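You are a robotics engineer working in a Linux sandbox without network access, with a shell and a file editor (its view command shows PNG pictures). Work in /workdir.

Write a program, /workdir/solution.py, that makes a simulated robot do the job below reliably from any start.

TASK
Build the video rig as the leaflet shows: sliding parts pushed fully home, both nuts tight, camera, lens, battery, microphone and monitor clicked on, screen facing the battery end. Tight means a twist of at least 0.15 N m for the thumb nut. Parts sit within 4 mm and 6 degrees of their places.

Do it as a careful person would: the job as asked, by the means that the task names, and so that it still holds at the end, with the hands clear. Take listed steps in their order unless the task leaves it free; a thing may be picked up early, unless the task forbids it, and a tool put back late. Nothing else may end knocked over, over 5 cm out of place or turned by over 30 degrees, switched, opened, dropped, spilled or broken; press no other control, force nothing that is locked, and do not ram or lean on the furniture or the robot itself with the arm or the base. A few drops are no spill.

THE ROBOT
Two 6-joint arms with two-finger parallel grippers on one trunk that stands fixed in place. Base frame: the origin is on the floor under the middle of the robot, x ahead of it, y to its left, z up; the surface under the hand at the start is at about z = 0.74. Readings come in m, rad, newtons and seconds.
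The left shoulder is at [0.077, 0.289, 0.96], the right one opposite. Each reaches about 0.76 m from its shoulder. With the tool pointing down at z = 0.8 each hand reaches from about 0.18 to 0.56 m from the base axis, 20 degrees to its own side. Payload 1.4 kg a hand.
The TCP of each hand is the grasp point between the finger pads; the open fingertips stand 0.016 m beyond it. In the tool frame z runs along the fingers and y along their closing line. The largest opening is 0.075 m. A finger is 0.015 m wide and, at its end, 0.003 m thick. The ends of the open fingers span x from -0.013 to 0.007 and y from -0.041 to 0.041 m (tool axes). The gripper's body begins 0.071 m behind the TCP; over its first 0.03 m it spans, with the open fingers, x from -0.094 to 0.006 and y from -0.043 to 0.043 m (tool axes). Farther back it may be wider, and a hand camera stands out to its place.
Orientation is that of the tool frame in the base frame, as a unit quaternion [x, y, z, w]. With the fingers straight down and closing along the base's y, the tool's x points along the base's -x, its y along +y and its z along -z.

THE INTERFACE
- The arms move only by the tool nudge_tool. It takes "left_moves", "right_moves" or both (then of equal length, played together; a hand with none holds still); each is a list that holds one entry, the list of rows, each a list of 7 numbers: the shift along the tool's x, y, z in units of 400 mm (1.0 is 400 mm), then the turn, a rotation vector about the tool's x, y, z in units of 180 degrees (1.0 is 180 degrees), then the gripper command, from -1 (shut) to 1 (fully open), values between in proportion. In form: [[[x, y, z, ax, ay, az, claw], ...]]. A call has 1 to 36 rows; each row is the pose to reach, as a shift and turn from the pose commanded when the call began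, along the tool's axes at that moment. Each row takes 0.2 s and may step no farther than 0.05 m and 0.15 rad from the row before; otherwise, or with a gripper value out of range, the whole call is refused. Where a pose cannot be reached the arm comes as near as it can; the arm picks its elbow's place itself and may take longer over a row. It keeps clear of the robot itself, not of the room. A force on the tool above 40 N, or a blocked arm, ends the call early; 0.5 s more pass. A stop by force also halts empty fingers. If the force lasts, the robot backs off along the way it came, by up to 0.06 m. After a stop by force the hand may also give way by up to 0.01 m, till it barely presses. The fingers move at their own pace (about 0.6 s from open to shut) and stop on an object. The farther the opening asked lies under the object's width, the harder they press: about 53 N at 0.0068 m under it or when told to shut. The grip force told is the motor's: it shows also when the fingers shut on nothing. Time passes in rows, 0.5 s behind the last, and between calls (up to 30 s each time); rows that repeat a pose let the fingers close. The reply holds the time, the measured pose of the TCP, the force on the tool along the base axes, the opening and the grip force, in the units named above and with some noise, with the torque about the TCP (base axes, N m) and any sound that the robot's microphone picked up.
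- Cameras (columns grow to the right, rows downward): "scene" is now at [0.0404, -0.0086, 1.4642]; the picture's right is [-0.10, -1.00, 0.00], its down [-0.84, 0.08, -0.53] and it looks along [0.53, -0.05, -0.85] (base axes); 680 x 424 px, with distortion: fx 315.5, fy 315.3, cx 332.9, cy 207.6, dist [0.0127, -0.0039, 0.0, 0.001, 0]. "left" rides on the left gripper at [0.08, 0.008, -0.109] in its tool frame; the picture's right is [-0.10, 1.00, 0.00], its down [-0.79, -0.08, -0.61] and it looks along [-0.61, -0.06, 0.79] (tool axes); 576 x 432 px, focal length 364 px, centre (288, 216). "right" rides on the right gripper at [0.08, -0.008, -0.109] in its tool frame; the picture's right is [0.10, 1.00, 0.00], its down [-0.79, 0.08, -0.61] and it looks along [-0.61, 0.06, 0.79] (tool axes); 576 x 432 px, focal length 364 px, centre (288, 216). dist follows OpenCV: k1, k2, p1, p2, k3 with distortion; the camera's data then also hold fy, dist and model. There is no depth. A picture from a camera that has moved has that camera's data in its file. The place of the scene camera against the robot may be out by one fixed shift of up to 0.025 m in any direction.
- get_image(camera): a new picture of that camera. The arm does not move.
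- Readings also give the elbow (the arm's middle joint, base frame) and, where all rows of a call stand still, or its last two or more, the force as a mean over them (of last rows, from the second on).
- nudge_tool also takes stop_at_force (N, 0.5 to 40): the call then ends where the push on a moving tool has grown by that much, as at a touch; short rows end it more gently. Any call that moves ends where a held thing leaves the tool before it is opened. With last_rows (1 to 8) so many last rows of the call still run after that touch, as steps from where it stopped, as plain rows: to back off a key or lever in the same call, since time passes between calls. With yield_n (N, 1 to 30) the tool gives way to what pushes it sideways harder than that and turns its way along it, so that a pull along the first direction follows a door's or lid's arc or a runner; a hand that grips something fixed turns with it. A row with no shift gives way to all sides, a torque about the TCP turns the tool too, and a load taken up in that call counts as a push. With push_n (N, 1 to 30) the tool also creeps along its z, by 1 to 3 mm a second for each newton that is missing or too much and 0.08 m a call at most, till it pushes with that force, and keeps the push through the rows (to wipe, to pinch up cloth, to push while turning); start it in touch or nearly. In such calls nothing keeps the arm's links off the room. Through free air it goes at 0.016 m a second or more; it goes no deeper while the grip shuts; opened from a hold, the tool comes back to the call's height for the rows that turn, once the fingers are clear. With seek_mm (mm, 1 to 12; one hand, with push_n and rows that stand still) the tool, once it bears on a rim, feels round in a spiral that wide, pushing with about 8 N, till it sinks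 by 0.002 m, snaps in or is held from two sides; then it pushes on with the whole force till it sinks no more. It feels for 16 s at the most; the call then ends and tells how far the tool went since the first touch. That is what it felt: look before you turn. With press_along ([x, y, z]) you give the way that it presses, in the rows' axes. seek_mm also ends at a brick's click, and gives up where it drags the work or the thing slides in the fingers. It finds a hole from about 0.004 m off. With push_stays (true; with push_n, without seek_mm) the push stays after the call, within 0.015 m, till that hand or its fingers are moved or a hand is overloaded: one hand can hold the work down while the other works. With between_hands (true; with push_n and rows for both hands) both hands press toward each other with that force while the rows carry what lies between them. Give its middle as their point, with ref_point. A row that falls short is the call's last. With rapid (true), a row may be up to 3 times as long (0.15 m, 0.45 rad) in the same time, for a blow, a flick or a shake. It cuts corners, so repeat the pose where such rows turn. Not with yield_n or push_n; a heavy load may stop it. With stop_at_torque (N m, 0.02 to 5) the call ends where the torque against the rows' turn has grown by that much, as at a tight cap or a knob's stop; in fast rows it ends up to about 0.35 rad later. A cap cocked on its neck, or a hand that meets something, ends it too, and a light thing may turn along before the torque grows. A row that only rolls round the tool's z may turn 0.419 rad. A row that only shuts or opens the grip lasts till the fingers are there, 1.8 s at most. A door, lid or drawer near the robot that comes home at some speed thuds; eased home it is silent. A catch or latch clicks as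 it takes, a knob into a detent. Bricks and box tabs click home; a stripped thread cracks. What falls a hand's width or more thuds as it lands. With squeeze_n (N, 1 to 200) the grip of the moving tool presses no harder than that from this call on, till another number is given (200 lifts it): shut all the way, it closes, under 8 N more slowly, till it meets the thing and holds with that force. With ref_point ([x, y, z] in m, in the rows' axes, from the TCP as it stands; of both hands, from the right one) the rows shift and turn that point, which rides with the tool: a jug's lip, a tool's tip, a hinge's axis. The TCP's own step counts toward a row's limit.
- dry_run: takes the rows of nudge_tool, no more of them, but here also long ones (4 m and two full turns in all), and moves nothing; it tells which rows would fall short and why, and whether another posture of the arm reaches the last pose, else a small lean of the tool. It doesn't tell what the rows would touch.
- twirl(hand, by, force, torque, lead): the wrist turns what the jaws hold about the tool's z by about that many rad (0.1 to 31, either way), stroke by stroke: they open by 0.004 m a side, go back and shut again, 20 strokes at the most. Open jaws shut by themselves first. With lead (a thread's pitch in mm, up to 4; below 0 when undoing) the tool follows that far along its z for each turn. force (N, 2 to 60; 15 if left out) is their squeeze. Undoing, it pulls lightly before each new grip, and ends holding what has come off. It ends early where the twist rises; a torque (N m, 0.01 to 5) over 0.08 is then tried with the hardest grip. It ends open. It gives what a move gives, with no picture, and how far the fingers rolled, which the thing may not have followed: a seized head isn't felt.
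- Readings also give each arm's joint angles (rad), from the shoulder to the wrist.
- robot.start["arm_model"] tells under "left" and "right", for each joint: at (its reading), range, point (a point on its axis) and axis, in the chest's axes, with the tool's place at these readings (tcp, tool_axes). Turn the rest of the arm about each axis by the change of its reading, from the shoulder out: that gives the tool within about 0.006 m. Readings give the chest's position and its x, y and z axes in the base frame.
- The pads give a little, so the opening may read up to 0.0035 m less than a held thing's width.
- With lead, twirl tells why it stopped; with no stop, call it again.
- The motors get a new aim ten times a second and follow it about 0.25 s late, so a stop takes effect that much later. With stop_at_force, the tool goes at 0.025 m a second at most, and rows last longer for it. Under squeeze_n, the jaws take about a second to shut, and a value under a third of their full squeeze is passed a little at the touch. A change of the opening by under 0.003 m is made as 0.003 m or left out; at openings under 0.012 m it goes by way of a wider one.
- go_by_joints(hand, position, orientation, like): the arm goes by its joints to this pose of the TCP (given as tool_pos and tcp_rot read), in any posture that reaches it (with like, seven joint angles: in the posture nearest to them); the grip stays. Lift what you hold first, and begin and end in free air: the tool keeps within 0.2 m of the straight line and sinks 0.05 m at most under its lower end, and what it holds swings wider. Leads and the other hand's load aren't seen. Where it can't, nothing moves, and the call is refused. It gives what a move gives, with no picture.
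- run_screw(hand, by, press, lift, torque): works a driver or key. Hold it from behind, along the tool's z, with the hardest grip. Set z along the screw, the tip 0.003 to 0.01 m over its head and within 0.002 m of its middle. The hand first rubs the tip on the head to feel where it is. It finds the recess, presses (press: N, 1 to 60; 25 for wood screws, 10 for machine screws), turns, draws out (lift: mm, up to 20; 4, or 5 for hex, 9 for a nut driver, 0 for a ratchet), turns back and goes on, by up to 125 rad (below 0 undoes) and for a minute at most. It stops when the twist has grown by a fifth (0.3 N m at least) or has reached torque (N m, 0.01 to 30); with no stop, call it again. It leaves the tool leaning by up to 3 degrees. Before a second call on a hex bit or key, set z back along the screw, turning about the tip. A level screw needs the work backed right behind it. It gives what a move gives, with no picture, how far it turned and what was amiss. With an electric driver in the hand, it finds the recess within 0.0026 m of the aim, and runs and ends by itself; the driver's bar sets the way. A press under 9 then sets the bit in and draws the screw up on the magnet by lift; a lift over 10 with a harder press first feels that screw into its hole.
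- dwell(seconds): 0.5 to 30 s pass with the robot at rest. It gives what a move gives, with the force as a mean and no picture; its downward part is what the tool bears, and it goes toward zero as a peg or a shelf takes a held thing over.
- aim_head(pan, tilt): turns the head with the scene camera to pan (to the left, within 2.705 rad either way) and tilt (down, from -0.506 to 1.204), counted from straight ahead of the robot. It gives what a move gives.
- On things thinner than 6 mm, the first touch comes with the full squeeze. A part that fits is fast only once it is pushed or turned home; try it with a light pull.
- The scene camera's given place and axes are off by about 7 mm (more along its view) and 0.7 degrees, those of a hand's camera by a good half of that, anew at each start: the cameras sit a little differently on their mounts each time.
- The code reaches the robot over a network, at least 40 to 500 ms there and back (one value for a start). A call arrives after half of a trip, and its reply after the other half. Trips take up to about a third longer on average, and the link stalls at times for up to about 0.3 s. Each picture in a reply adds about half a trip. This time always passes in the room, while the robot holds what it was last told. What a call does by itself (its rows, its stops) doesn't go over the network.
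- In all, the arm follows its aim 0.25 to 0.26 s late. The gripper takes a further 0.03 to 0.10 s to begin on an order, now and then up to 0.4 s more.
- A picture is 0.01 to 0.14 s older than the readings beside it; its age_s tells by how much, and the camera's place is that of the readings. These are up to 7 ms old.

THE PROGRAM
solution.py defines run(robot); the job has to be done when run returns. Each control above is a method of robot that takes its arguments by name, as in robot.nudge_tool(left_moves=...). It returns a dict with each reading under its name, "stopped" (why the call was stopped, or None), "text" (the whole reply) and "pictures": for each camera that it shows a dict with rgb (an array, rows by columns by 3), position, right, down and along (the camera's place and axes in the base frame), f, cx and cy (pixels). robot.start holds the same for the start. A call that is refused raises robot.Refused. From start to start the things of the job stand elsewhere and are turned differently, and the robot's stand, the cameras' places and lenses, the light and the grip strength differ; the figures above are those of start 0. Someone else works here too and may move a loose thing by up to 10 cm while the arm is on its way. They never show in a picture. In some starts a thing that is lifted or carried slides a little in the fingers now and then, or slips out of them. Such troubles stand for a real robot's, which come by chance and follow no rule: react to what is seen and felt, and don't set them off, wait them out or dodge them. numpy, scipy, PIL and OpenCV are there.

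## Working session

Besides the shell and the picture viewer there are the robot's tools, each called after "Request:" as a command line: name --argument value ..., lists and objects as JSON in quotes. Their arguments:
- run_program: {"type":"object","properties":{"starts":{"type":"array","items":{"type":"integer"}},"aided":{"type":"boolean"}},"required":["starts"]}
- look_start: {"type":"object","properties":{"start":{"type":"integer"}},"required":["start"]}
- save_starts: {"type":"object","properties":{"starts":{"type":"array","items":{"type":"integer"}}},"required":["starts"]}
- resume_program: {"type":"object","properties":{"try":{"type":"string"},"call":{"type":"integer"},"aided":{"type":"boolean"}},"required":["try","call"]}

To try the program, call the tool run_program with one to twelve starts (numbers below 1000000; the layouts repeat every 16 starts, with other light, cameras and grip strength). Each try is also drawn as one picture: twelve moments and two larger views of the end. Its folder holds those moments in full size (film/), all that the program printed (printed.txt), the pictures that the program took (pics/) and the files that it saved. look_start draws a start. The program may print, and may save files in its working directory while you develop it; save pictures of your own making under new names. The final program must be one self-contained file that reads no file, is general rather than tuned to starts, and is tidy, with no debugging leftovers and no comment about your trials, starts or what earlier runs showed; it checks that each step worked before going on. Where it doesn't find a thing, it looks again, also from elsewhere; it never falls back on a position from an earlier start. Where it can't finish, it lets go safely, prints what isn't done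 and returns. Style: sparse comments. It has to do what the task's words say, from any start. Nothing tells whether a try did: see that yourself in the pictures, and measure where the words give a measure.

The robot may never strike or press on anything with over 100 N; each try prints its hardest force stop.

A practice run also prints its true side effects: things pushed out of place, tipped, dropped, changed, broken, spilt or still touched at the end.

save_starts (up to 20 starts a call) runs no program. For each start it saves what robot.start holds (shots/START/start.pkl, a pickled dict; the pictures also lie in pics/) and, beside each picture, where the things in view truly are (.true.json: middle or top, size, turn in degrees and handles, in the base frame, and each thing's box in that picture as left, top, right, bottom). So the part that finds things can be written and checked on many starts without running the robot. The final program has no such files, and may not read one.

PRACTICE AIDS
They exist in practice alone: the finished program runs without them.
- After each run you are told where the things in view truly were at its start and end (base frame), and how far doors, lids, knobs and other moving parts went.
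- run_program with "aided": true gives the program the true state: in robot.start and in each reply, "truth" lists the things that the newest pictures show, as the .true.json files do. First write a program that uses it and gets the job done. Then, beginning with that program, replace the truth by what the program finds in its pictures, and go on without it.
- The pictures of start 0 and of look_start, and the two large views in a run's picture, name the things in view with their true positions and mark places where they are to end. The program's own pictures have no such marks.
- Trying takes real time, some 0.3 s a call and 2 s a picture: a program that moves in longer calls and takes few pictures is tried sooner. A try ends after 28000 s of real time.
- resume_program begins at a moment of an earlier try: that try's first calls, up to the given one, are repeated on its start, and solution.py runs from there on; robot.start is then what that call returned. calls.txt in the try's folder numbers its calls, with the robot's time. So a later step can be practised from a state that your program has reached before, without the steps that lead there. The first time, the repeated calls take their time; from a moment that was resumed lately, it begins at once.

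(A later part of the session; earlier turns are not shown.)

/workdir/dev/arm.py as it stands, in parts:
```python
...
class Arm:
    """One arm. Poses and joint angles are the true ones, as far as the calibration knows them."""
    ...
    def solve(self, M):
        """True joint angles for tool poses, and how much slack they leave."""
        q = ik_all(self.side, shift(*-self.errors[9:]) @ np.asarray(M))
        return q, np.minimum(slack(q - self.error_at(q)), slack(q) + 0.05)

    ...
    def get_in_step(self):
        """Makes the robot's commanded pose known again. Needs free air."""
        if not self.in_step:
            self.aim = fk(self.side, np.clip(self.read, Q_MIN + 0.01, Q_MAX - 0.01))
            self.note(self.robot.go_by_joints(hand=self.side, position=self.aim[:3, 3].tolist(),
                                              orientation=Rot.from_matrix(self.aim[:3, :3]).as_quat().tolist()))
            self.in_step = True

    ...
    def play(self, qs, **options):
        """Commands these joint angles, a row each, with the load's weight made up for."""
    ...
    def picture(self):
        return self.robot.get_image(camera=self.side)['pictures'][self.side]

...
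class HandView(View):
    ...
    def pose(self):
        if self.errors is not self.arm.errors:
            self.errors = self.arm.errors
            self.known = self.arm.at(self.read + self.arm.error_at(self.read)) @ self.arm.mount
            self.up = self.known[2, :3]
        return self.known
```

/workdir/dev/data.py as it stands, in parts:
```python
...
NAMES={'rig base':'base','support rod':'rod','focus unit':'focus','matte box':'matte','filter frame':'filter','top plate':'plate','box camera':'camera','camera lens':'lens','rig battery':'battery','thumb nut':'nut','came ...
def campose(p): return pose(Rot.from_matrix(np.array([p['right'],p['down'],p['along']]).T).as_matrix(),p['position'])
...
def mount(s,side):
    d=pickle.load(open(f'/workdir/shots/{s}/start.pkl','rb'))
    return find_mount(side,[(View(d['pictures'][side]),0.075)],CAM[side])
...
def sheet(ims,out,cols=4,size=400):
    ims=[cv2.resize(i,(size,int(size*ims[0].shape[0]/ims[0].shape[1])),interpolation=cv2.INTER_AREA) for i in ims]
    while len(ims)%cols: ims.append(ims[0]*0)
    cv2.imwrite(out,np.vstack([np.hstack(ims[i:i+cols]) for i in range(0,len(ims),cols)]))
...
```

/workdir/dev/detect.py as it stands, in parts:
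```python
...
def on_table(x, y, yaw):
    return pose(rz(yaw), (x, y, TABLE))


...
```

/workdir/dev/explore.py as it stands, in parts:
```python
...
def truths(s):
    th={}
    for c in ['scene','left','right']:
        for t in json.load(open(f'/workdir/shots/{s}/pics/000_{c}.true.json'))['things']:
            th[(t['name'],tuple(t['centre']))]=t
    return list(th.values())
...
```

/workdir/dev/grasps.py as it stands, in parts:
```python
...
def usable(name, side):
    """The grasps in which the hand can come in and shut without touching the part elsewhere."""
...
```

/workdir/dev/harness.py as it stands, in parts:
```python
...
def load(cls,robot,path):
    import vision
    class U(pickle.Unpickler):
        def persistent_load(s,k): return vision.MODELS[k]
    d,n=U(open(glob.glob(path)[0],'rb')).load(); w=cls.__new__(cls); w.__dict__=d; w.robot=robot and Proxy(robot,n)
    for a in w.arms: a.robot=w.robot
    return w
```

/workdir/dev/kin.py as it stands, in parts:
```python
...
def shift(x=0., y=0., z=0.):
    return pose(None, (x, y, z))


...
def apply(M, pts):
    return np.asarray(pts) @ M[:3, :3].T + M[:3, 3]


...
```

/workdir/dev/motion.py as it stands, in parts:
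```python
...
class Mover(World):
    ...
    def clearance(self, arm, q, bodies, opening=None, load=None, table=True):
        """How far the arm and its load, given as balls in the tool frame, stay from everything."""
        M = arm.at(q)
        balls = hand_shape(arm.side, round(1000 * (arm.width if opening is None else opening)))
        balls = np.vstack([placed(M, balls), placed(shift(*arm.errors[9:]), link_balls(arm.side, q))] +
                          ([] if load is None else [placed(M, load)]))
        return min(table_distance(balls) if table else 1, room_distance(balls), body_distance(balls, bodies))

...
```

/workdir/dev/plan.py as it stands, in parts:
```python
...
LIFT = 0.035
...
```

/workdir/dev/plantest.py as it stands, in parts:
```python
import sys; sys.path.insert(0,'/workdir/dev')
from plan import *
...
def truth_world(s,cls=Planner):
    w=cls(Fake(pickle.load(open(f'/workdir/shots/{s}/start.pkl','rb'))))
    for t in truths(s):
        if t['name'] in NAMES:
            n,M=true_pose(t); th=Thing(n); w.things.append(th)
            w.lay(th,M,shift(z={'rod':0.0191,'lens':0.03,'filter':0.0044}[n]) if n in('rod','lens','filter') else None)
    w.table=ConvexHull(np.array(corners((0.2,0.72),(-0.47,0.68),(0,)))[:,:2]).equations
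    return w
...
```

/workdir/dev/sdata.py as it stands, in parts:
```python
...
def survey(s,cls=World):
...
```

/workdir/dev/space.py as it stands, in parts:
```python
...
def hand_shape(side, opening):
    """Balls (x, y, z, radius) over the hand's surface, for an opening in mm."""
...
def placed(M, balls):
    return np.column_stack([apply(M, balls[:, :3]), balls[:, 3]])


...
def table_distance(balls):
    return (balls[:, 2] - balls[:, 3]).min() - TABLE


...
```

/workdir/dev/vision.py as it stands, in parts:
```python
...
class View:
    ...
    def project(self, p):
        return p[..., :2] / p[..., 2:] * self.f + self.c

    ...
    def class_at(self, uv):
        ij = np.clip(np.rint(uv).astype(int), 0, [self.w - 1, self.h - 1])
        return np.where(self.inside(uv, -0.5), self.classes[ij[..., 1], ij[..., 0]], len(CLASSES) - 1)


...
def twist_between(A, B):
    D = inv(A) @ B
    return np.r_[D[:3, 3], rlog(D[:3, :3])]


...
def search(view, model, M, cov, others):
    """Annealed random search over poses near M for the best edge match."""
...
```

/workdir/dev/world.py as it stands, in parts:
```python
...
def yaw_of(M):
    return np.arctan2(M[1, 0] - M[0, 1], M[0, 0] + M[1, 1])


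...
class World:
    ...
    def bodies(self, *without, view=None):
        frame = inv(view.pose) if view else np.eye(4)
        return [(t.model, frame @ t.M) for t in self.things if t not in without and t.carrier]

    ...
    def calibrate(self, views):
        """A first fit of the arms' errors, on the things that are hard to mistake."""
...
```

```bash
cd /workdir/dev; export OMP_NUM_THREADS=1 OPENBLAS_NUM_THREADS=1; cat > /tmp/diag.py <<'E'
import sys; sys.path.insert(0,'/workdir/dev')
from plantest import *
np.set_printoptions(precision=3,suppress=True)
for s,name,i in [(1,'rod',0),(6,'rod',0),(14,'rod',0),(1,'nut',1),(3,'mic',0),(7,'focus',0),(9,'matte',0),(11,'matte',0),(14,'lens',0),(14,'nut',0),(15,'camera',0)]:
    w=truth_world(s); w.things=[t for t in w.things if t.name!='base']
    order=[st.name for st in STEPS]
    t=w.all(name)[i]
    w.things=[o for o in w.things if o.name not in order[:order.index(name)]]
    print(s,name,t.centre,round(np.degrees(yaw_of(t.carrier.P))))
    for arm in w.arms:
        res=[]
        for g in usable(name,arm.side):
            T=t.M@g.G
            if T[2,2]>-0.2: continue
            q,room=arm.solve(T); r2=arm.solve(shift(z=LIFT)@T)[1]; r3=arm.solve(T@shift(z=-0.045))[1]
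            low=table_distance(placed(T,hand_shape(arm.side,round(1000*g.opening))))
            if low<0: continue
            res.append((round(float(min(room,r2)),3),round(float(r3),3),round(low,4),round(w.clearance(arm,q,w.bodies(t),g.opening,table=False),4) if room>-0.5 else None,round(np.degrees(np.arccos(-T[2,2]))),int(np.argmin(np.minimum(q-Q_MIN,Q_MAX-q)))))
        res.sort(key=lambda r:-r[0]); print('  ',arm.side,[tuple(map(lambda v: None if v is None else float(v),r)) for r in res[:3] if r[0]>-0.3])
E
python /tmp/diag.py
```

```text
1 rod [0.189 0.262 0.759] 91
   left [(0.659, 0.645, 0.0086, -0.0239, 38.0, 2.0), (0.562, 0.658, 0.0133, -0.0241, 30.0, 2.0), (0.466, 0.556, 0.0135, -0.0243, 23.0, 2.0)]
   right [(0.546, 0.639, 0.013, -0.0248, 45.0, 1.0), (0.443, 0.533, 0.0132, -0.0251, 38.0, 1.0), (0.309, 0.4, 0.0134, -0.0254, 30.0, 1.0)]
6 rod [0.223 0.465 0.759] 70
   left [(0.814, 0.867, 0.0136, 0.002, 0.0, 2.0), (0.813, 0.767, 0.0139, -0.0001, 8.0, 2.0), (0.71, 0.766, 0.0141, -0.0063, 0.0, 2.0)]
   right []
14 rod [0.213 0.307 0.759] 83
   left [(0.659, 0.677, 0.0086, 0.0016, 38.0, 2.0), (0.567, 0.658, 0.0133, 0.0017, 30.0, 2.0), (0.486, 0.576, 0.0086, -0.0155, 38.0, 2.0)]
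   right [(0.38, 0.5, 0.013, -0.0144, 45.0, 1.0), (0.231, 0.365, 0.0132, -0.0129, 38.0, 1.0)]
1 nut [ 0.192 -0.419  0.748] 37
   left []
   right [(0.741, 0.744, 0.0038, -0.0306, 15.0, 2.0), (0.73, 0.752, 0.0038, -0.0326, 15.0, 2.0), (0.716, 0.724, 0.0041, -0.0638, 30.0, 2.0)]
3 mic [ 0.658 -0.128  0.755] -3
   left []
   right []
7 focus [0.662 0.322 0.775] -146
   left [(0.317, 0.417, 0.0082, -0.0003, 47.0, 1.0), (0.181, 0.294, 0.007, 0.0057, 33.0, 2.0), (0.089, 0.238, 0.007, -0.0066, 33.0, 2.0)]
   right []
9 matte [0.699 0.367 0.795] -152
   left [(0.265, 0.396, 0.078, 0.0289, 51.0, 2.0), (0.098, 0.104, 0.0706, 0.03, 31.0, 5.0), (0.096, 0.274, 0.0735, 0.0084, 40.0, 2.0)]
   right []
11 matte [0.645 0.269 0.795] 164
   left [(0.446, 0.525, 0.078, 0.03, 51.0, 4.0), (0.385, 0.472, 0.0735, 0.03, 40.0, 5.0), (0.33, 0.323, 0.0699, 0.03, 28.0, 5.0)]
   right []
14 lens [0.194 0.047 0.77 ] -89
   left [(0.839, 0.831, 0.019, -0.0264, 0.0, 2.0), (0.815, 0.808, 0.019, -0.0282, 0.0, 2.0), (0.683, 0.702, 0.019, -0.0285, 15.0, 2.0)]
   right [(0.817, 0.771, 0.0197, -0.0288, 30.0, 2.0), (0.734, 0.754, 0.019, -0.0293, 15.0, 2.0), (0.577, 0.57, 0.019, -0.0276, 0.0, 3.0)]
14 nut [ 0.203 -0.278  0.748] -25
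   left [(0.481, 0.584, 0.0047, -0.0192, 45.0, 1.0), (0.451, 0.548, 0.0047, -0.0776, 45.0, 1.0), (0.352, 0.436, 0.0047, -0.0086, 45.0, 1.0)]
   right [(0.688, 0.687, 0.0041, 0.0024, 30.0, 2.0), (0.672, 0.606, 0.0041, -0.0035, 30.0, 2.0), (0.653, 0.588, 0.0041, -0.006, 30.0, 3.0)]
15 camera [ 0.217 -0.305  0.769] 95
   left [(0.376, 0.495, 0.0265, -0.0235, 45.0, 1.0)]
   right [(0.531, 0.631, 0.0265, -0.0152, 30.0, 2.0), (0.414, 0.509, 0.0265, -0.0284, 30.0, 2.0), (0.379, 0.473, 0.0267, -0.017, 15.0, 2.0)]
```

```bash
cd /workdir; ls runs | tail -8; ls runs/019_start4 runs/019_start4/film | head -40
```

```text
013_start23
014_start4
015_start4
016_start4
017_start4
018_start4
019_start4
020_start4
runs/019_start4:
calls.txt
ck_grip.pkl
film
film.png
pics
printed.txt
solution.py

runs/019_start4/film:
00_75s.png
01_82s.png
02_87s.png
03_94s.png
04_99s.png
05_106s.png
06_113s.png
07_119s.png
08_126s.png
09_133s.png
10_141s.png
11_144s.png
```

View /workdir/runs/019_start4/film.png

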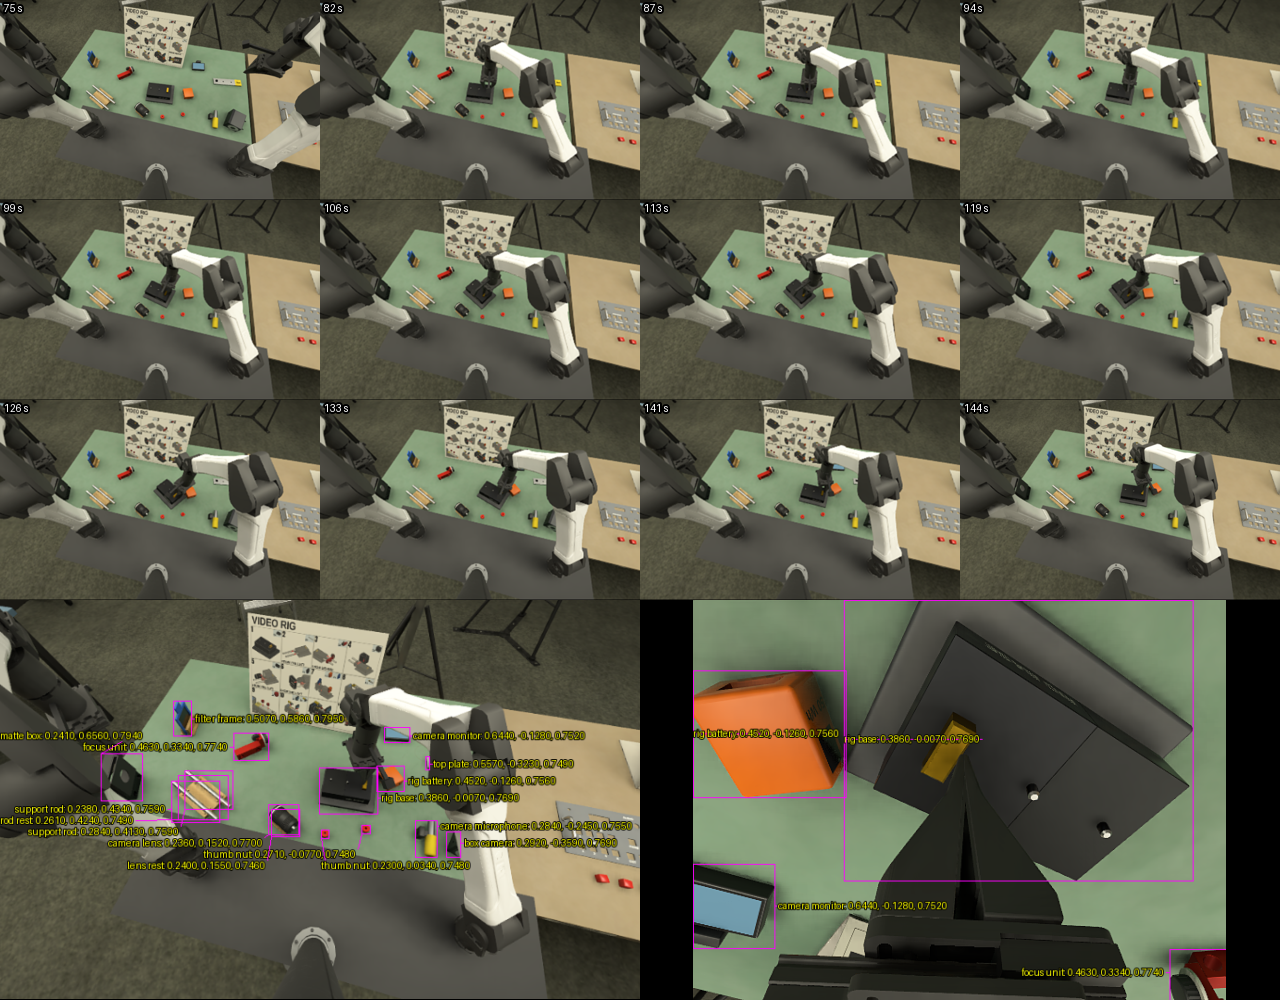

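```bash
cd /workdir; cat dev/sdata.py | head -30; cat dev/mont.py; ls runs/013_start17/pics | head -30; python - <<'E'
import pickle,numpy as np
np.set_printoptions(precision=2,suppress=True)
st,log=pickle.load(open('/workdir/runs/013_start17/log.pkl','rb'))
for i,l in enumerate(log): print(i,l['side'],np.array(l['pic']['position']),np.array(l['pic']['along']))
E
```

```text
import sys; sys.path.insert(0,'/workdir/dev')
from world import *
from data import NAMES,true_pose,draw,sheet
import pickle,glob,time
class Fake:
    def __init__(s,start): s.start=start
def survey(s,cls=World):
    st,log=pickle.load(open(glob.glob(f'/workdir/runs/01[345]_start{s}/log.pkl')[0],'rb'))
    w=cls(Fake(st)); V=[]
    for a in w.arms:
        side=a.side; L=[l for l in log if l['side']==side]
        a.mount=find_mount(side,[(View(st['pictures'][side]),0.075)]+[(View(l['pic']),l['width']) for l in L[:2]],a.mount)
        V+=[HandView(a,l['pic'],l['read'],l['width']) for l in L[:-1]]
    T={}
    for l in log:
        for t in l['truth']:
            if t['name'] in NAMES: T[t['name'],tuple(np.round(t['centre'],2))]=t
    return w,V,[true_pose(t) for t in T.values()]
def errors(w,T):
    out=[]
    for t in w.things:
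        if not t.carrier: out.append(t.name+':MISSING'); continue
        c=[(np.linalg.norm(t.centre-apply(M,t.model.centre)),M) for n,M in T if n==t.name]
        if not c: out.append(t.name+':?'); continue
        d,M=min(c,key=lambda c:c[0]); a=gap(M,t.M)[1]
        if t.name in('rod','filter','battery') or 'rest' in t.name: a=min(a,gap(M@pose(rz(PI)),t.M)[1])
        if t.name=='nut': a=0
        out.append(f"{t.name[:5]}:{d*1000:.0f}/{np.degrees(a):.0f}")
    return ' '.join(out)
if __name__=='__main__':
import sys,cv2,numpy as np
# usage: mont.py out cols scale rot files...
out,cols,sc,rot=sys.argv[1],int(sys.argv[2]),float(sys.argv[3]),int(sys.argv[4])
ims=[]
for f in sys.argv[5:]:
    im=cv2.imread(f)
    if rot&1: im=im[::-1,::-1]
    if rot&2: im=(255*(im/255.)**0.55).astype(np.uint8)
    im=cv2.resize(im,None,fx=sc,fy=sc,interpolation=cv2.INTER_CUBIC if sc>1 else cv2.INTER_AREA)
    cv2.putText(im,f.split('/')[-1][:-4],(4,14),0,0.45,(0,255,255),1)
    ims.append(im)
h=max(i.shape[0] for i in ims);w=max(i.shape[1] for i in ims)
rows=(len(ims)+cols-1)//cols
M=np.zeros((rows*h,cols*w,3),np.uint8)
for k,i in enumerate(ims): M[k//cols*h:k//cols*h+i.shape[0],k%cols*w:k%cols*w+i.shape[1]]=i
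cv2.imwrite(out,M)
000_left.json
000_left.png
000_right.json
000_right.png
000_scene.json
000_scene.png
006_left.json
006_left.png
009_left.json
009_left.png
011_left.json
011_left.png
014_left.json
014_left.png
016_left.json
016_left.png
019_left.json
019_left.png
023_left.json
023_left.png
025_left.json
025_left.png
028_left.json
028_left.png
030_right.json
030_right.png
033_right.json
033_right.png
035_right.json
035_right.png
0 left [0.15 0.2  1.1 ] [ 0.48 -0.24 -0.84]
1 left [0.48 0.12 1.19] [-0.02 -0.31 -0.95]
2 left [0.33 0.4  1.17] [ 0.16 -0.25 -0.95]
3 left [0.53 0.38 1.17] [ 0.09 -0.58 -0.81]
4 left [0.31 0.64 1.1 ] [ 0.31 -0.49 -0.81]
5 left [0.22 0.69 1.1 ] [ 0.42 -0.4  -0.81]
6 left [0.51 0.33 1.16] [ 0.03  0.64 -0.77]
7 left [0.46 0.22 1.1 ] [ 0.   0.6 -0.8]
8 left [0.14 0.41 1.13] [ 0.5   0.53 -0.68]
9 right [ 0.15 -0.2   1.1 ] [ 0.48  0.24 -0.84]
10 right [ 0.48 -0.11  1.18] [-0.02  0.31 -0.95]
11 right [ 0.33 -0.4   1.17] [ 0.16  0.25 -0.95]
12 right [ 0.53 -0.38  1.16] [ 0.08  0.58 -0.81]
13 right [ 0.31 -0.64  1.1 ] [ 0.31  0.5  -0.81]
14 right [ 0.22 -0.69  1.1 ] [ 0.43  0.4  -0.81]
15 right [ 0.52 -0.34  1.16] [ 0.03 -0.64 -0.77]
16 right [ 0.46 -0.22  1.1 ] [ 0.01 -0.6  -0.8 ]
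17 right [ 0.14 -0.41  1.13] [ 0.5  -0.53 -0.68]
```

```bash
cd /workdir; P=runs/013_start17/pics; python dev/mont.py tmp/a.png 3 1 3 $P/009_left.png $P/014_left.png $P/023_left.png $P/025_left.png $P/033_right.png $P/016_left.png
```

```text
(no output)
```

View /workdir/tmp/a.png

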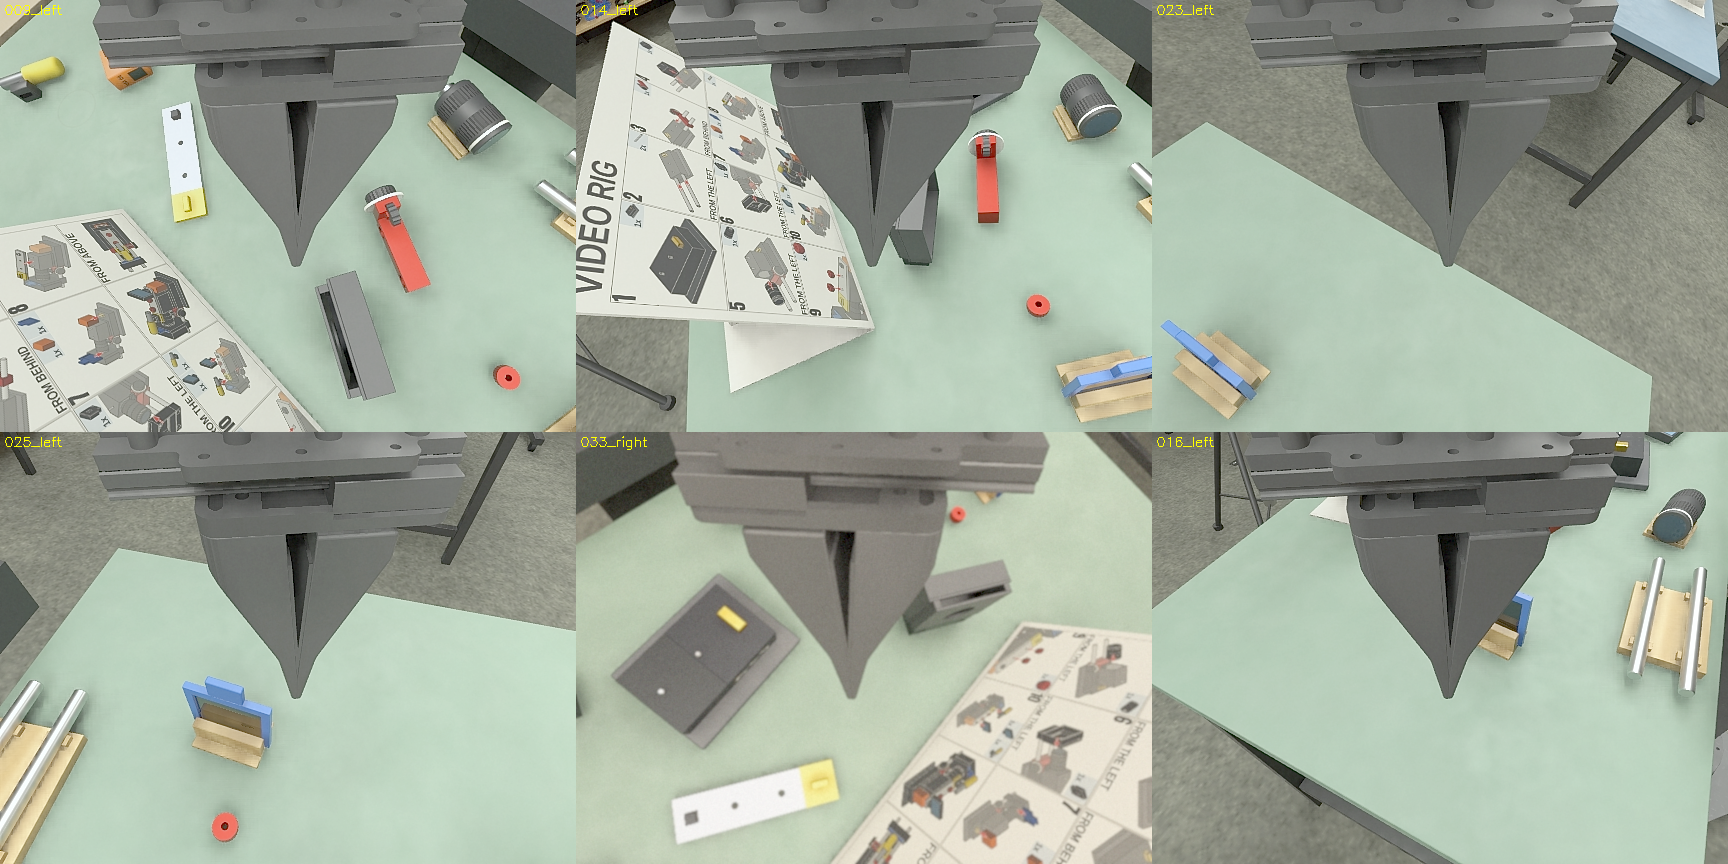

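```bash
cd /workdir; python - <<'E'
import sys; sys.path.insert(0,'/workdir/dev')
from data import *
for s in range(16):
    T=truths(s)
    print(s,[(t['name'][:12],t.get('centre') or t.get('top'),t.get('size'),t.get('yaw'),t.get('tilt')) for t in T if t['name'] not in NAMES][:2])
E
cat > solution.py <<'E'
import sys; sys.path.insert(0,'/workdir/dev')
from harness import *
from arm import *
def run(robot):
    a=Arm(robot,'left')
    def dry(poses):
        rows=[]
        for M in poses:
            t=twist_between(a.aim,M); rows.append([*(t[:3]/0.4).tolist(),*(t[3:]/PI).tolist(),1.0])
        return robot.dry_run(left_moves=[rows])
    for y,z,yaw in [(0.3,0.76,0),(0.3,0.76,PI/2),(0.3,0.76,-PI/2),(0.05,0.76,0),(0.05,0.76,PI/2),(0.05,0.76,-PI/2),(0.55,0.76,0),(0.3,0.86,0),(0.3,0.92,0)]:
        P=[pose(rz(yaw)@rz(PI)@DOWN@rz(0),(x,y,z)) if False else pose(rz(yaw)@DOWN,(x,y,z)) for x in np.arange(0.32,0.099,-0.01)]
        r=dry(P); print(y,z,round(yaw,1),r['text'][:420].replace('\n',' | '))
E
```

```text
0 []
1 []
2 []
3 []
4 []
5 []
6 []
7 []
8 []
9 []
10 []
11 []
12 []
13 []
14 []
15 []
```

Request:
run_program --starts '[4]' --aided true

```text
start 4: the program ran to its end; ended at 1 s after 9 calls; force stops 0; side effects: none; picture: runs/021_start4/film.png
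truly, at the start (base frame, m): rig base middle [0.379, 0.08, 0.769], turned -85.0 degrees; support rod middle [0.238, 0.434, 0.759], turned 155.0 degrees; support rod middle [0.284, 0.413, 0.759], turned 155.0 degrees; focus unit middle [0.463, 0.334, 0.774], turned 43.0 degrees; matte box middle [0.241, 0.656, 0.794], turned -69.0 degrees; filter frame middle [0.507, 0.586, 0.795], turned -81.0 degrees; top plate middle [0.557, -0.323, 0.749], turned 98.0 degrees; box camera middle [0.292, -0.359, 0.769], turned -19.0 degrees; camera lens middle [0.236, 0.152, 0.77], turned 151.0 degrees; rig battery middle [0.409, -0.087, 0.756], turned 19.0 degrees; thumb nut middle [0.271, -0.077, 0.748], turned 29.0 degrees; thumb nut middle [0.23, 0.034, 0.748], turned -156.0 degrees; camera microphone middle [0.284, -0.245, 0.755], turned 0.0 degrees; camera monitor middle [0.644, -0.128, 0.752], turned -172.0 degrees; lens rest middle [0.24, 0.155, 0.746], turned -119.0 degrees; rod rest middle [0.261, 0.424, 0.749], turned -115.0 degrees
truly, at the end (base frame, m): rig base middle [0.379, 0.08, 0.769], turned -85.0 degrees; support rod middle [0.238, 0.434, 0.759], turned 155.0 degrees; support rod middle [0.284, 0.413, 0.759], turned 155.0 degrees; focus unit middle [0.463, 0.334, 0.774], turned 43.0 degrees; matte box middle [0.241, 0.656, 0.794], turned -69.0 degrees; filter frame middle [0.507, 0.586, 0.795], turned -81.0 degrees; top plate middle [0.557, -0.323, 0.749], turned 98.0 degrees; box camera middle [0.292, -0.359, 0.769], turned -19.0 degrees; camera lens middle [0.236, 0.152, 0.77], turned 151.0 degrees; rig battery middle [0.409, -0.087, 0.756], turned 19.0 degrees; thumb nut middle [0.271, -0.077, 0.748], turned 29.0 degrees; thumb nut middle [0.23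, 0.034, 0.748], turned -156.0 degrees; camera microphone middle [0.284, -0.245, 0.755], turned 0.0 degrees; camera monitor middle [0.644, -0.128, 0.752], turned -172.0 degrees; lens rest middle [0.24, 0.155, 0.746], turned -119.0 degrees; rod rest middle [0.261, 0.424, 0.749], turned -115.0 degrees
0.3 0.76 0 left hand would fall short: row 13, 14, 15, 16, 17, 18, 19, 20, 21, 22, 23 (row 13: the arm would meet the robot's body; short by 0.006 m and 0.0 rad; no clear posture reaches the last pose from here)
0.3 0.76 1.6 left hand would fall short: row 11, 12, 13, 14, 15, 16, 17, 18, 19, 20, 21, 22, 23 (row 11: the arm would meet the robot's body; short by 0.008 m and 0.0 rad; no clear posture reaches the last pose from here)
0.3 0.76 -1.6 left hand would fall short: row 11, 12, 13, 14, 15, 16, 17, 18, 19, 20, 21, 22, 23 (row 11: the arm would meet the robot's body; short by 0.008 m and 0.0 rad; no clear posture reaches the last pose from here)
0.05 0.76 0 left hand would fall short: row 17, 18, 19, 20, 21, 22, 23 (row 17: the arm would meet the robot's body; short by 0.011 m and 0.0 rad; no clear posture reaches the last pose from here)
0.05 0.76 1.6 left hand would fall short: row 1, 2, 3, 4, 5, 6, 7, 8, 9, 10, 11, 12, 13, 14, 15, 16, 17, 18, 19, 20, 21, 22, 23 (row 1: joint 6 at its end (1 is at the shoulder); short by 0.023 m and 0.157 rad; no clear posture reaches the last pose from here)
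0.05 0.76 -1.6 left hand would fall short: row 11, 12, 13, 14, 15, 16, 17, 18, 19, 20, 21, 22, 23 (row 11: the arm would meet the robot's body; short by 0.008 m and 0.0 rad; no clear posture reaches the last pose from here)
0.55 0.76 0 every row is in reach
0.3 0.86 0 left hand would fall short: row 11, 12, 13, 14, 15, 16, 17, 18, 19, 20, 21, 22, 23 (row 11: the arm would meet the robot's body; short by 0.007 m and 0.0 rad; no clear posture reaches the last pose from here)
0.3 0.92 0 left hand would fall short: row 15, 16, 17, 18, 19, 20, 21, 22, 23 (row 15: the arm would meet the robot's body; short by 0.013 m and 0.0 rad; no clear posture reaches the last pose from here)
```

```bash
cd /workdir; cat > solution.py <<'E'
import sys; sys.path.insert(0,'/workdir/dev')
from harness import *
from arm import *
import re
def run(robot):
    a=Arm(robot,'left'); out=[]
    def dry(poses):
        rows=[]
        for M in poses:
            t=twist_between(a.aim,M); rows.append([*(t[:3]/0.4).tolist(),*(t[3:]/PI).tolist(),1.0])
        return robot.dry_run(left_moves=[rows])
    xs=np.arange(0.33,0.085,-0.007)
    for y in (0.08,0.18,0.3,0.42,0.55):
      for yaw in (0,0.8,-0.8,-1.57):
        res=[]
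        for z in (0.70,0.73,0.76,0.79,0.82,0.85,0.88,0.91,0.94):
            P=[pose(rz(yaw)@DOWN,(x,y,z)) for x in xs]
            t=dry(P)['text']; m=re.search(r'\(row (\d+): ([^;]*); short by ([\d.]+)',t)
            res.append('-' if not m else f"{xs[int(m[1])-1]+float(m[3]):.3f}"+('' if 'body' in m[2] else '?'))
        print(y,yaw,*res)
    a.get_in_step()
    for R,p in [(rz(PI)@rz(-PI/2-0.4)@DOWN,(0.36,0.1,0.86)),(rz(-PI/2-0.4)@DOWN,(0.36,0.3,0.86))]:
        q,room=a.solve(pose(R,p)); print(room)
        if room>0:
            a.play([a.q+(q-a.q)*t for t in np.linspace(0,1,20)]); a.picture()
E
```

```text
(no output)
```

Request:
run_program --starts '[4]' --aided true

```text
start 4: the program ran to its end; ended at 43 s after 186 calls; force stops 0; side effects: none; picture: runs/022_start4/film.png
truly, at the start (base frame, m): rig base middle [0.379, 0.08, 0.769], turned -85.0 degrees; support rod middle [0.238, 0.434, 0.759], turned 155.0 degrees; support rod middle [0.284, 0.413, 0.759], turned 155.0 degrees; focus unit middle [0.463, 0.334, 0.774], turned 43.0 degrees; matte box middle [0.241, 0.656, 0.794], turned -69.0 degrees; filter frame middle [0.507, 0.586, 0.795], turned -81.0 degrees; top plate middle [0.557, -0.323, 0.749], turned 98.0 degrees; box camera middle [0.292, -0.359, 0.769], turned -19.0 degrees; camera lens middle [0.236, 0.152, 0.77], turned 151.0 degrees; rig battery middle [0.409, -0.087, 0.756], turned 19.0 degrees; thumb nut middle [0.271, -0.077, 0.748], turned 29.0 degrees; thumb nut middle [0.23, 0.034, 0.748], turned -156.0 degrees; camera microphone middle [0.284, -0.245, 0.755], turned 0.0 degrees; camera monitor middle [0.644, -0.128, 0.752], turned -172.0 degrees; lens rest middle [0.24, 0.155, 0.746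], turned -119.0 degrees; rod rest middle [0.261, 0.424, 0.749], turned -115.0 degrees
truly, at the end (base frame, m): rig base middle [0.379, 0.08, 0.769], turned -85.0 degrees; support rod middle [0.238, 0.434, 0.759], turned 155.0 degrees; support rod middle [0.284, 0.413, 0.759], turned 155.0 degrees; focus unit middle [0.463, 0.334, 0.774], turned 43.0 degrees; matte box middle [0.241, 0.656, 0.794], turned -69.0 degrees; filter frame middle [0.507, 0.586, 0.795], turned -81.0 degrees; top plate middle [0.557, -0.323, 0.749], turned 98.0 degrees; box camera middle [0.292, -0.359, 0.769], turned -19.0 degrees; camera lens middle [0.236, 0.152, 0.77], turned 151.0 degrees; rig battery middle [0.409, -0.087, 0.756], turned 19.0 degrees; thumb nut middle [0.271, -0.077, 0.748], turned 29.0 degrees; thumb nut middle [0.23, 0.034, 0.748], turned -156.0 degrees; camera microphone middle [0.284, -0.245, 0.755], turned 0.0 degrees; camera monitor middle [0.644, -0.128, 0.752], turned -172.0 degrees; rod rest middle [0.261, 0.424, 0.749], turned -115.0 degrees; lens rest middle [0.24, 0.155, 0.746], turned -119.0 degrees
0.08 0 0.266 0.266 0.171 0.171 0.171 0.171 - - -
0.08 0.8 0.248 0.248 0.212 0.212 0.208 0.201 - - -
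0.08 -0.8 0.236 0.235 0.214 0.214 0.208 0.200 - - -
0.08 -1.57 0.193 0.227 0.227 0.227 0.220 0.208 - - -
0.18 0 0.266 0.266 0.179 0.171 0.171 0.171 0.111 0.103 -
0.18 0.8 0.248 0.248 0.212 0.212 0.208 0.201 0.130 0.126 0.112
0.18 -0.8 0.236 0.236 0.214 0.214 0.208 0.201 0.167 0.132 -
0.18 -1.57 0.193 0.227 0.227 0.227 0.220 0.208 0.110 0.101 -
0.3 0 0.266 0.266 0.206 0.206 0.228 0.228 0.222 0.204 0.172
0.3 0.8 0.248 0.248 0.212 0.212 0.208 0.201 0.163 0.163 0.161
0.3 -0.8 0.236 0.236 0.214 0.214 0.208 0.201 0.163 0.166 0.162
0.3 -1.57 0.193 0.227 0.227 0.227 0.220 0.208 0.189 0.189 0.179
0.42 0 0.266 0.266 0.171 0.171 0.171 0.171 0.107 0.103 -
0.42 0.8 0.249 0.249 0.186 0.186 0.177 0.177 0.168 - -
0.42 -0.8 0.176 0.211 0.214 0.214 0.208 0.201 0.128 0.126 0.112
0.42 -1.57 0.198? 0.227 0.227 0.227 0.220 0.209 0.198? 0.198? 0.198?
0.55 0 - - - - - - - - -
0.55 0.8 - - - - - - - - -
0.55 -0.8 0.099? 0.099? 0.100? 0.100? 0.100? 0.100? 0.099? 0.099? 0.099?
0.55 -1.57 0.362? 0.361? 0.360? 0.359? 0.359? 0.358? 0.357? 0.357? 0.357?
0.422272926837747
0.2305071412143873
```

```bash
cd /workdir; export OMP_NUM_THREADS=1 OPENBLAS_NUM_THREADS=1; cat > /tmp/ortho.py <<'E'
import sys; sys.path.insert(0,'/workdir/dev')
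from data import *
ims=[]
for s in range(16):
    p=pickle.load(open(f'/workdir/shots/{s}/start.pkl','rb'))['pictures']['scene']
    x,y=np.meshgrid(np.arange(1.0,0.15,-0.003),np.arange(0.75,-0.7,-0.003),indexing='ij')
    P=apply(inv(campose(p)),np.stack([x,y,0*x+0.74],-1)); uv=(P[...,:2]/P[...,2:]*p['f']+[p['cx'],p['cy']]).astype(np.float32)
    im=cv2.remap(np.ascontiguousarray(p['rgb'])[...,::-1].copy(),uv[...,0],uv[...,1],cv2.INTER_LINEAR)
    for xx in (0.6,0.7,0.8): im[int((1-xx)/0.003),::3]=(0,0,255)
    for yy in (-0.3,0,0.3): im[::3,int((0.75-yy)/0.003)]=(0,0,255)
    cv2.putText(im,str(s),(4,14),0,0.5,(0,255,255),1); ims.append(im)
cv2.imwrite('/workdir/tmp/a.png',np.vstack([np.hstack(ims[i:i+4]) for i in range(0,16,4)]))
E
python /tmp/ortho.py
```

```text
(no output)
```

View /workdir/tmp/a.png

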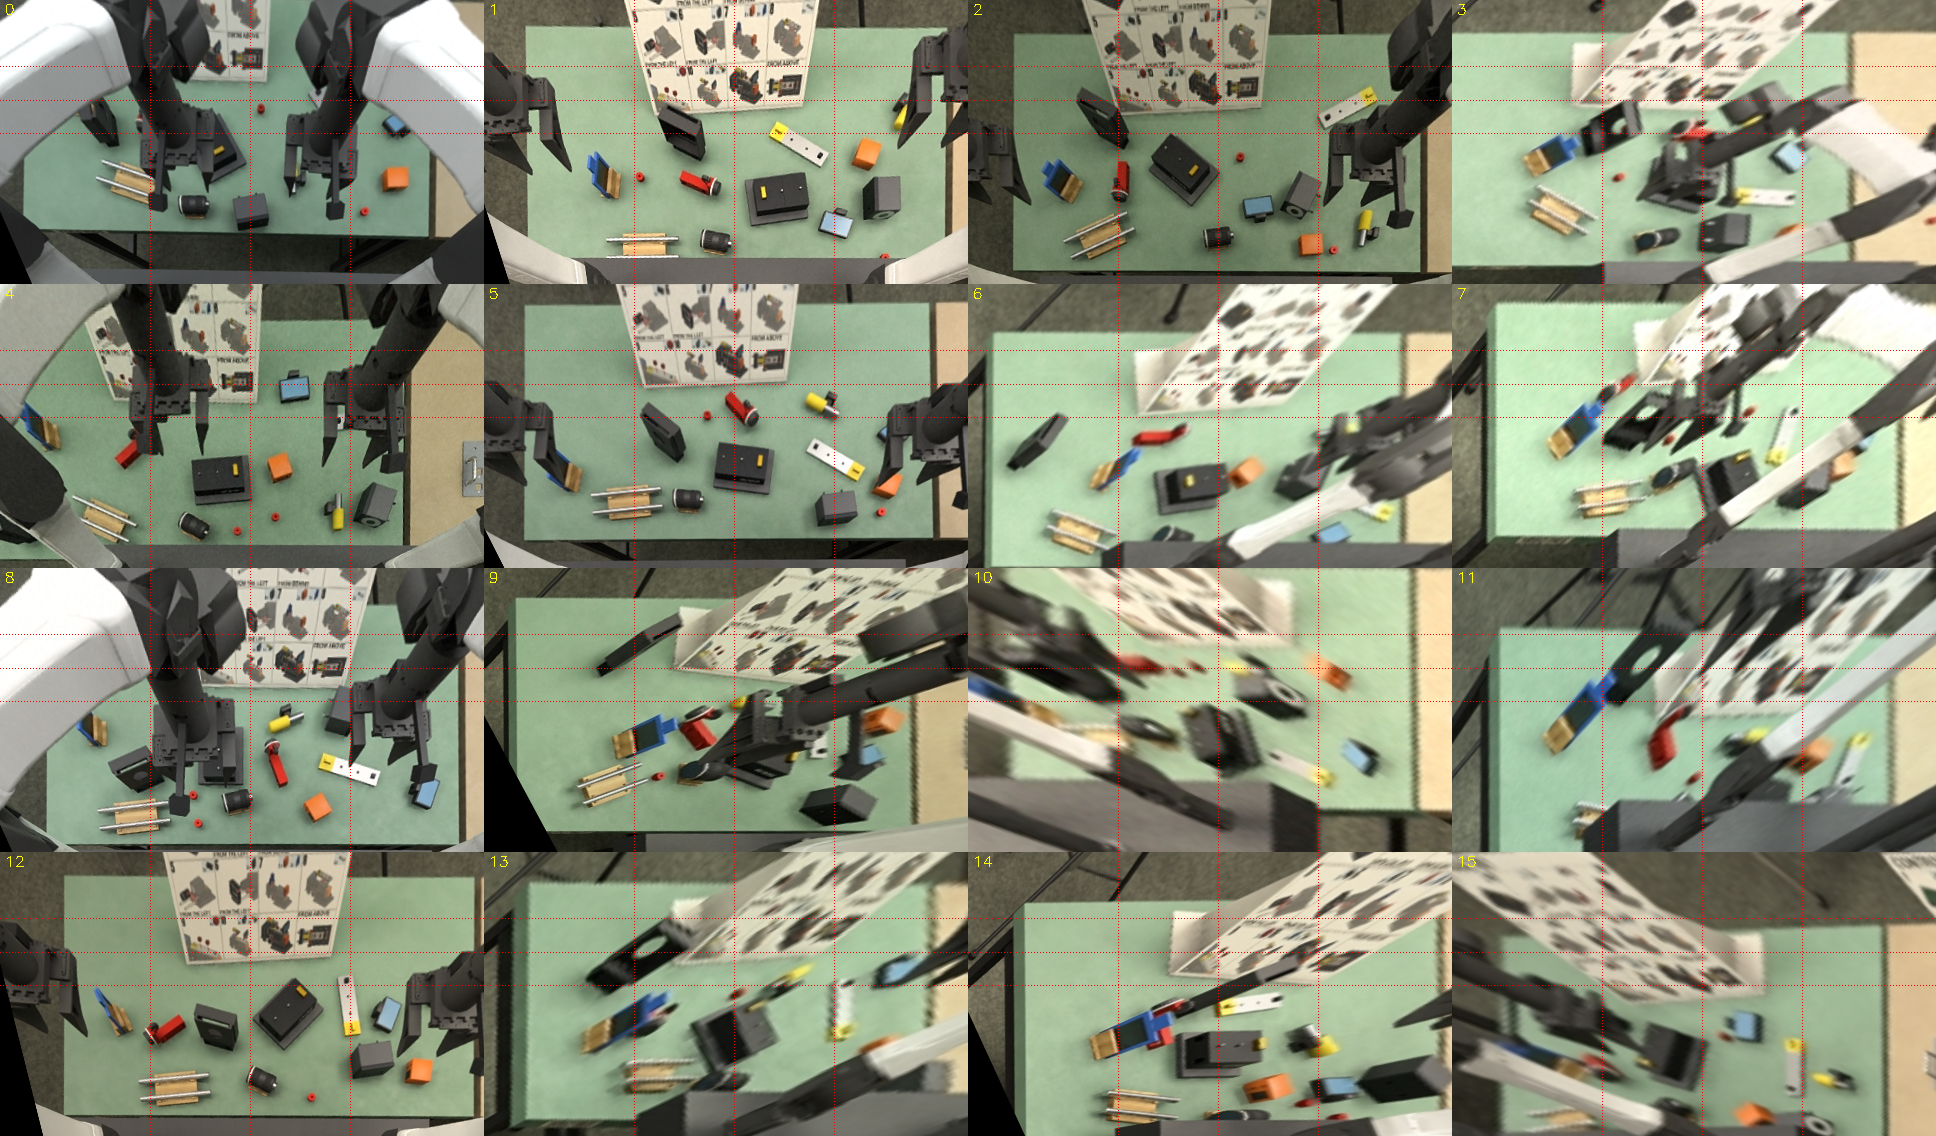

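```bash
cd /workdir; export OMP_NUM_THREADS=1 OPENBLAS_NUM_THREADS=1; cat > /tmp/leaf.py <<'E'
import sys; sys.path.insert(0,'/workdir/dev')
from sdata import *
def find_leaflet(views):
    x, y = np.meshgrid(np.arange(0.1, 1.0, 0.01), np.arange(-0.8, 0.8, 0.01))
    points, votes = np.stack([x, y, 0 * x + TABLE], -1), np.zeros(x.shape + (len(CLASSES),))
    for view in views:
        P = apply(inv(view.pose), points)
        seen = np.where(P[..., 2] > 0.05, view.class_at(view.project(P)), len(CLASSES) - 1)
        votes += np.eye(len(CLASSES))[seen] / np.sum(P * P, -1, keepdims=True)
    share = votes / (votes[..., :-1].sum(-1, keepdims=True) + 1)
    green, light = share[..., 0].astype(np.float32), share[..., CLASSES.index('light')].astype(np.float32)
    best=[]
    u, v = np.meshgrid(np.arange(-30, 31), np.arange(-30, 31))
    for yaw in np.radians(np.arange(-16, 17, 2)):
        a, b = u * np.cos(yaw) + v * np.sin(yaw), np.abs(v * np.cos(yaw) - u * np.sin(yaw))
        inside = (a > 0) & (a < 8) & (b < 22)
        around = (a > -4) & (a < 4) & (b < 26) & ~inside
        score = cv2.filter2D(light - green, -1, inside / inside.sum()) + cv2.filter2D(green, -1, around / around.sum())
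        k = np.unravel_index(score.argmax(), score.shape); best.append((score[k], x[k], y[k], yaw))
    return max(best)
ims=[]
for s in (17,22,20,23,16,19):
    w,V,T=survey(s); w.calibrate(V); r=find_leaflet(V); print(s,np.round(r,3))
    F=on_table(*r[1:])
    for v in (V[1],V[3]):
        im=v.rgb[...,::-1].astype(np.uint8).copy()
        H,lean=0.31,0.3
        c=np.array([(0,-.22,0),(0,.22,0),(H*np.sin(lean),.22,H*np.cos(lean)),(H*np.sin(lean),-.22,H*np.cos(lean)),(0,-.22,0)])
        for a,b in zip(c,c[1:]):
            P=apply(inv(v.pose)@F,a+(b-a)*np.linspace(0,1,80)[:,None]); 
            for p in v.project(P[P[:,2]>0.02]): cv2.circle(im,(int(p[0]),int(p[1])),2,(255,0,255),-1)
        ims.append(im[::-1,::-1].copy())
sheet(ims,'/workdir/tmp/a.png',4,450)
E
python /tmp/leaf.py
```

```text
17 [1.406 0.61  0.03  0.07 ]
22 [1.456 0.62  0.06  0.07 ]
20 [ 1.486  0.61   0.19  -0.035]
23 [1.423 0.72  0.01  0.105]
16 [1.347 0.75  0.15  0.   ]
19 [ 1.322  0.67   0.18  -0.035]
```

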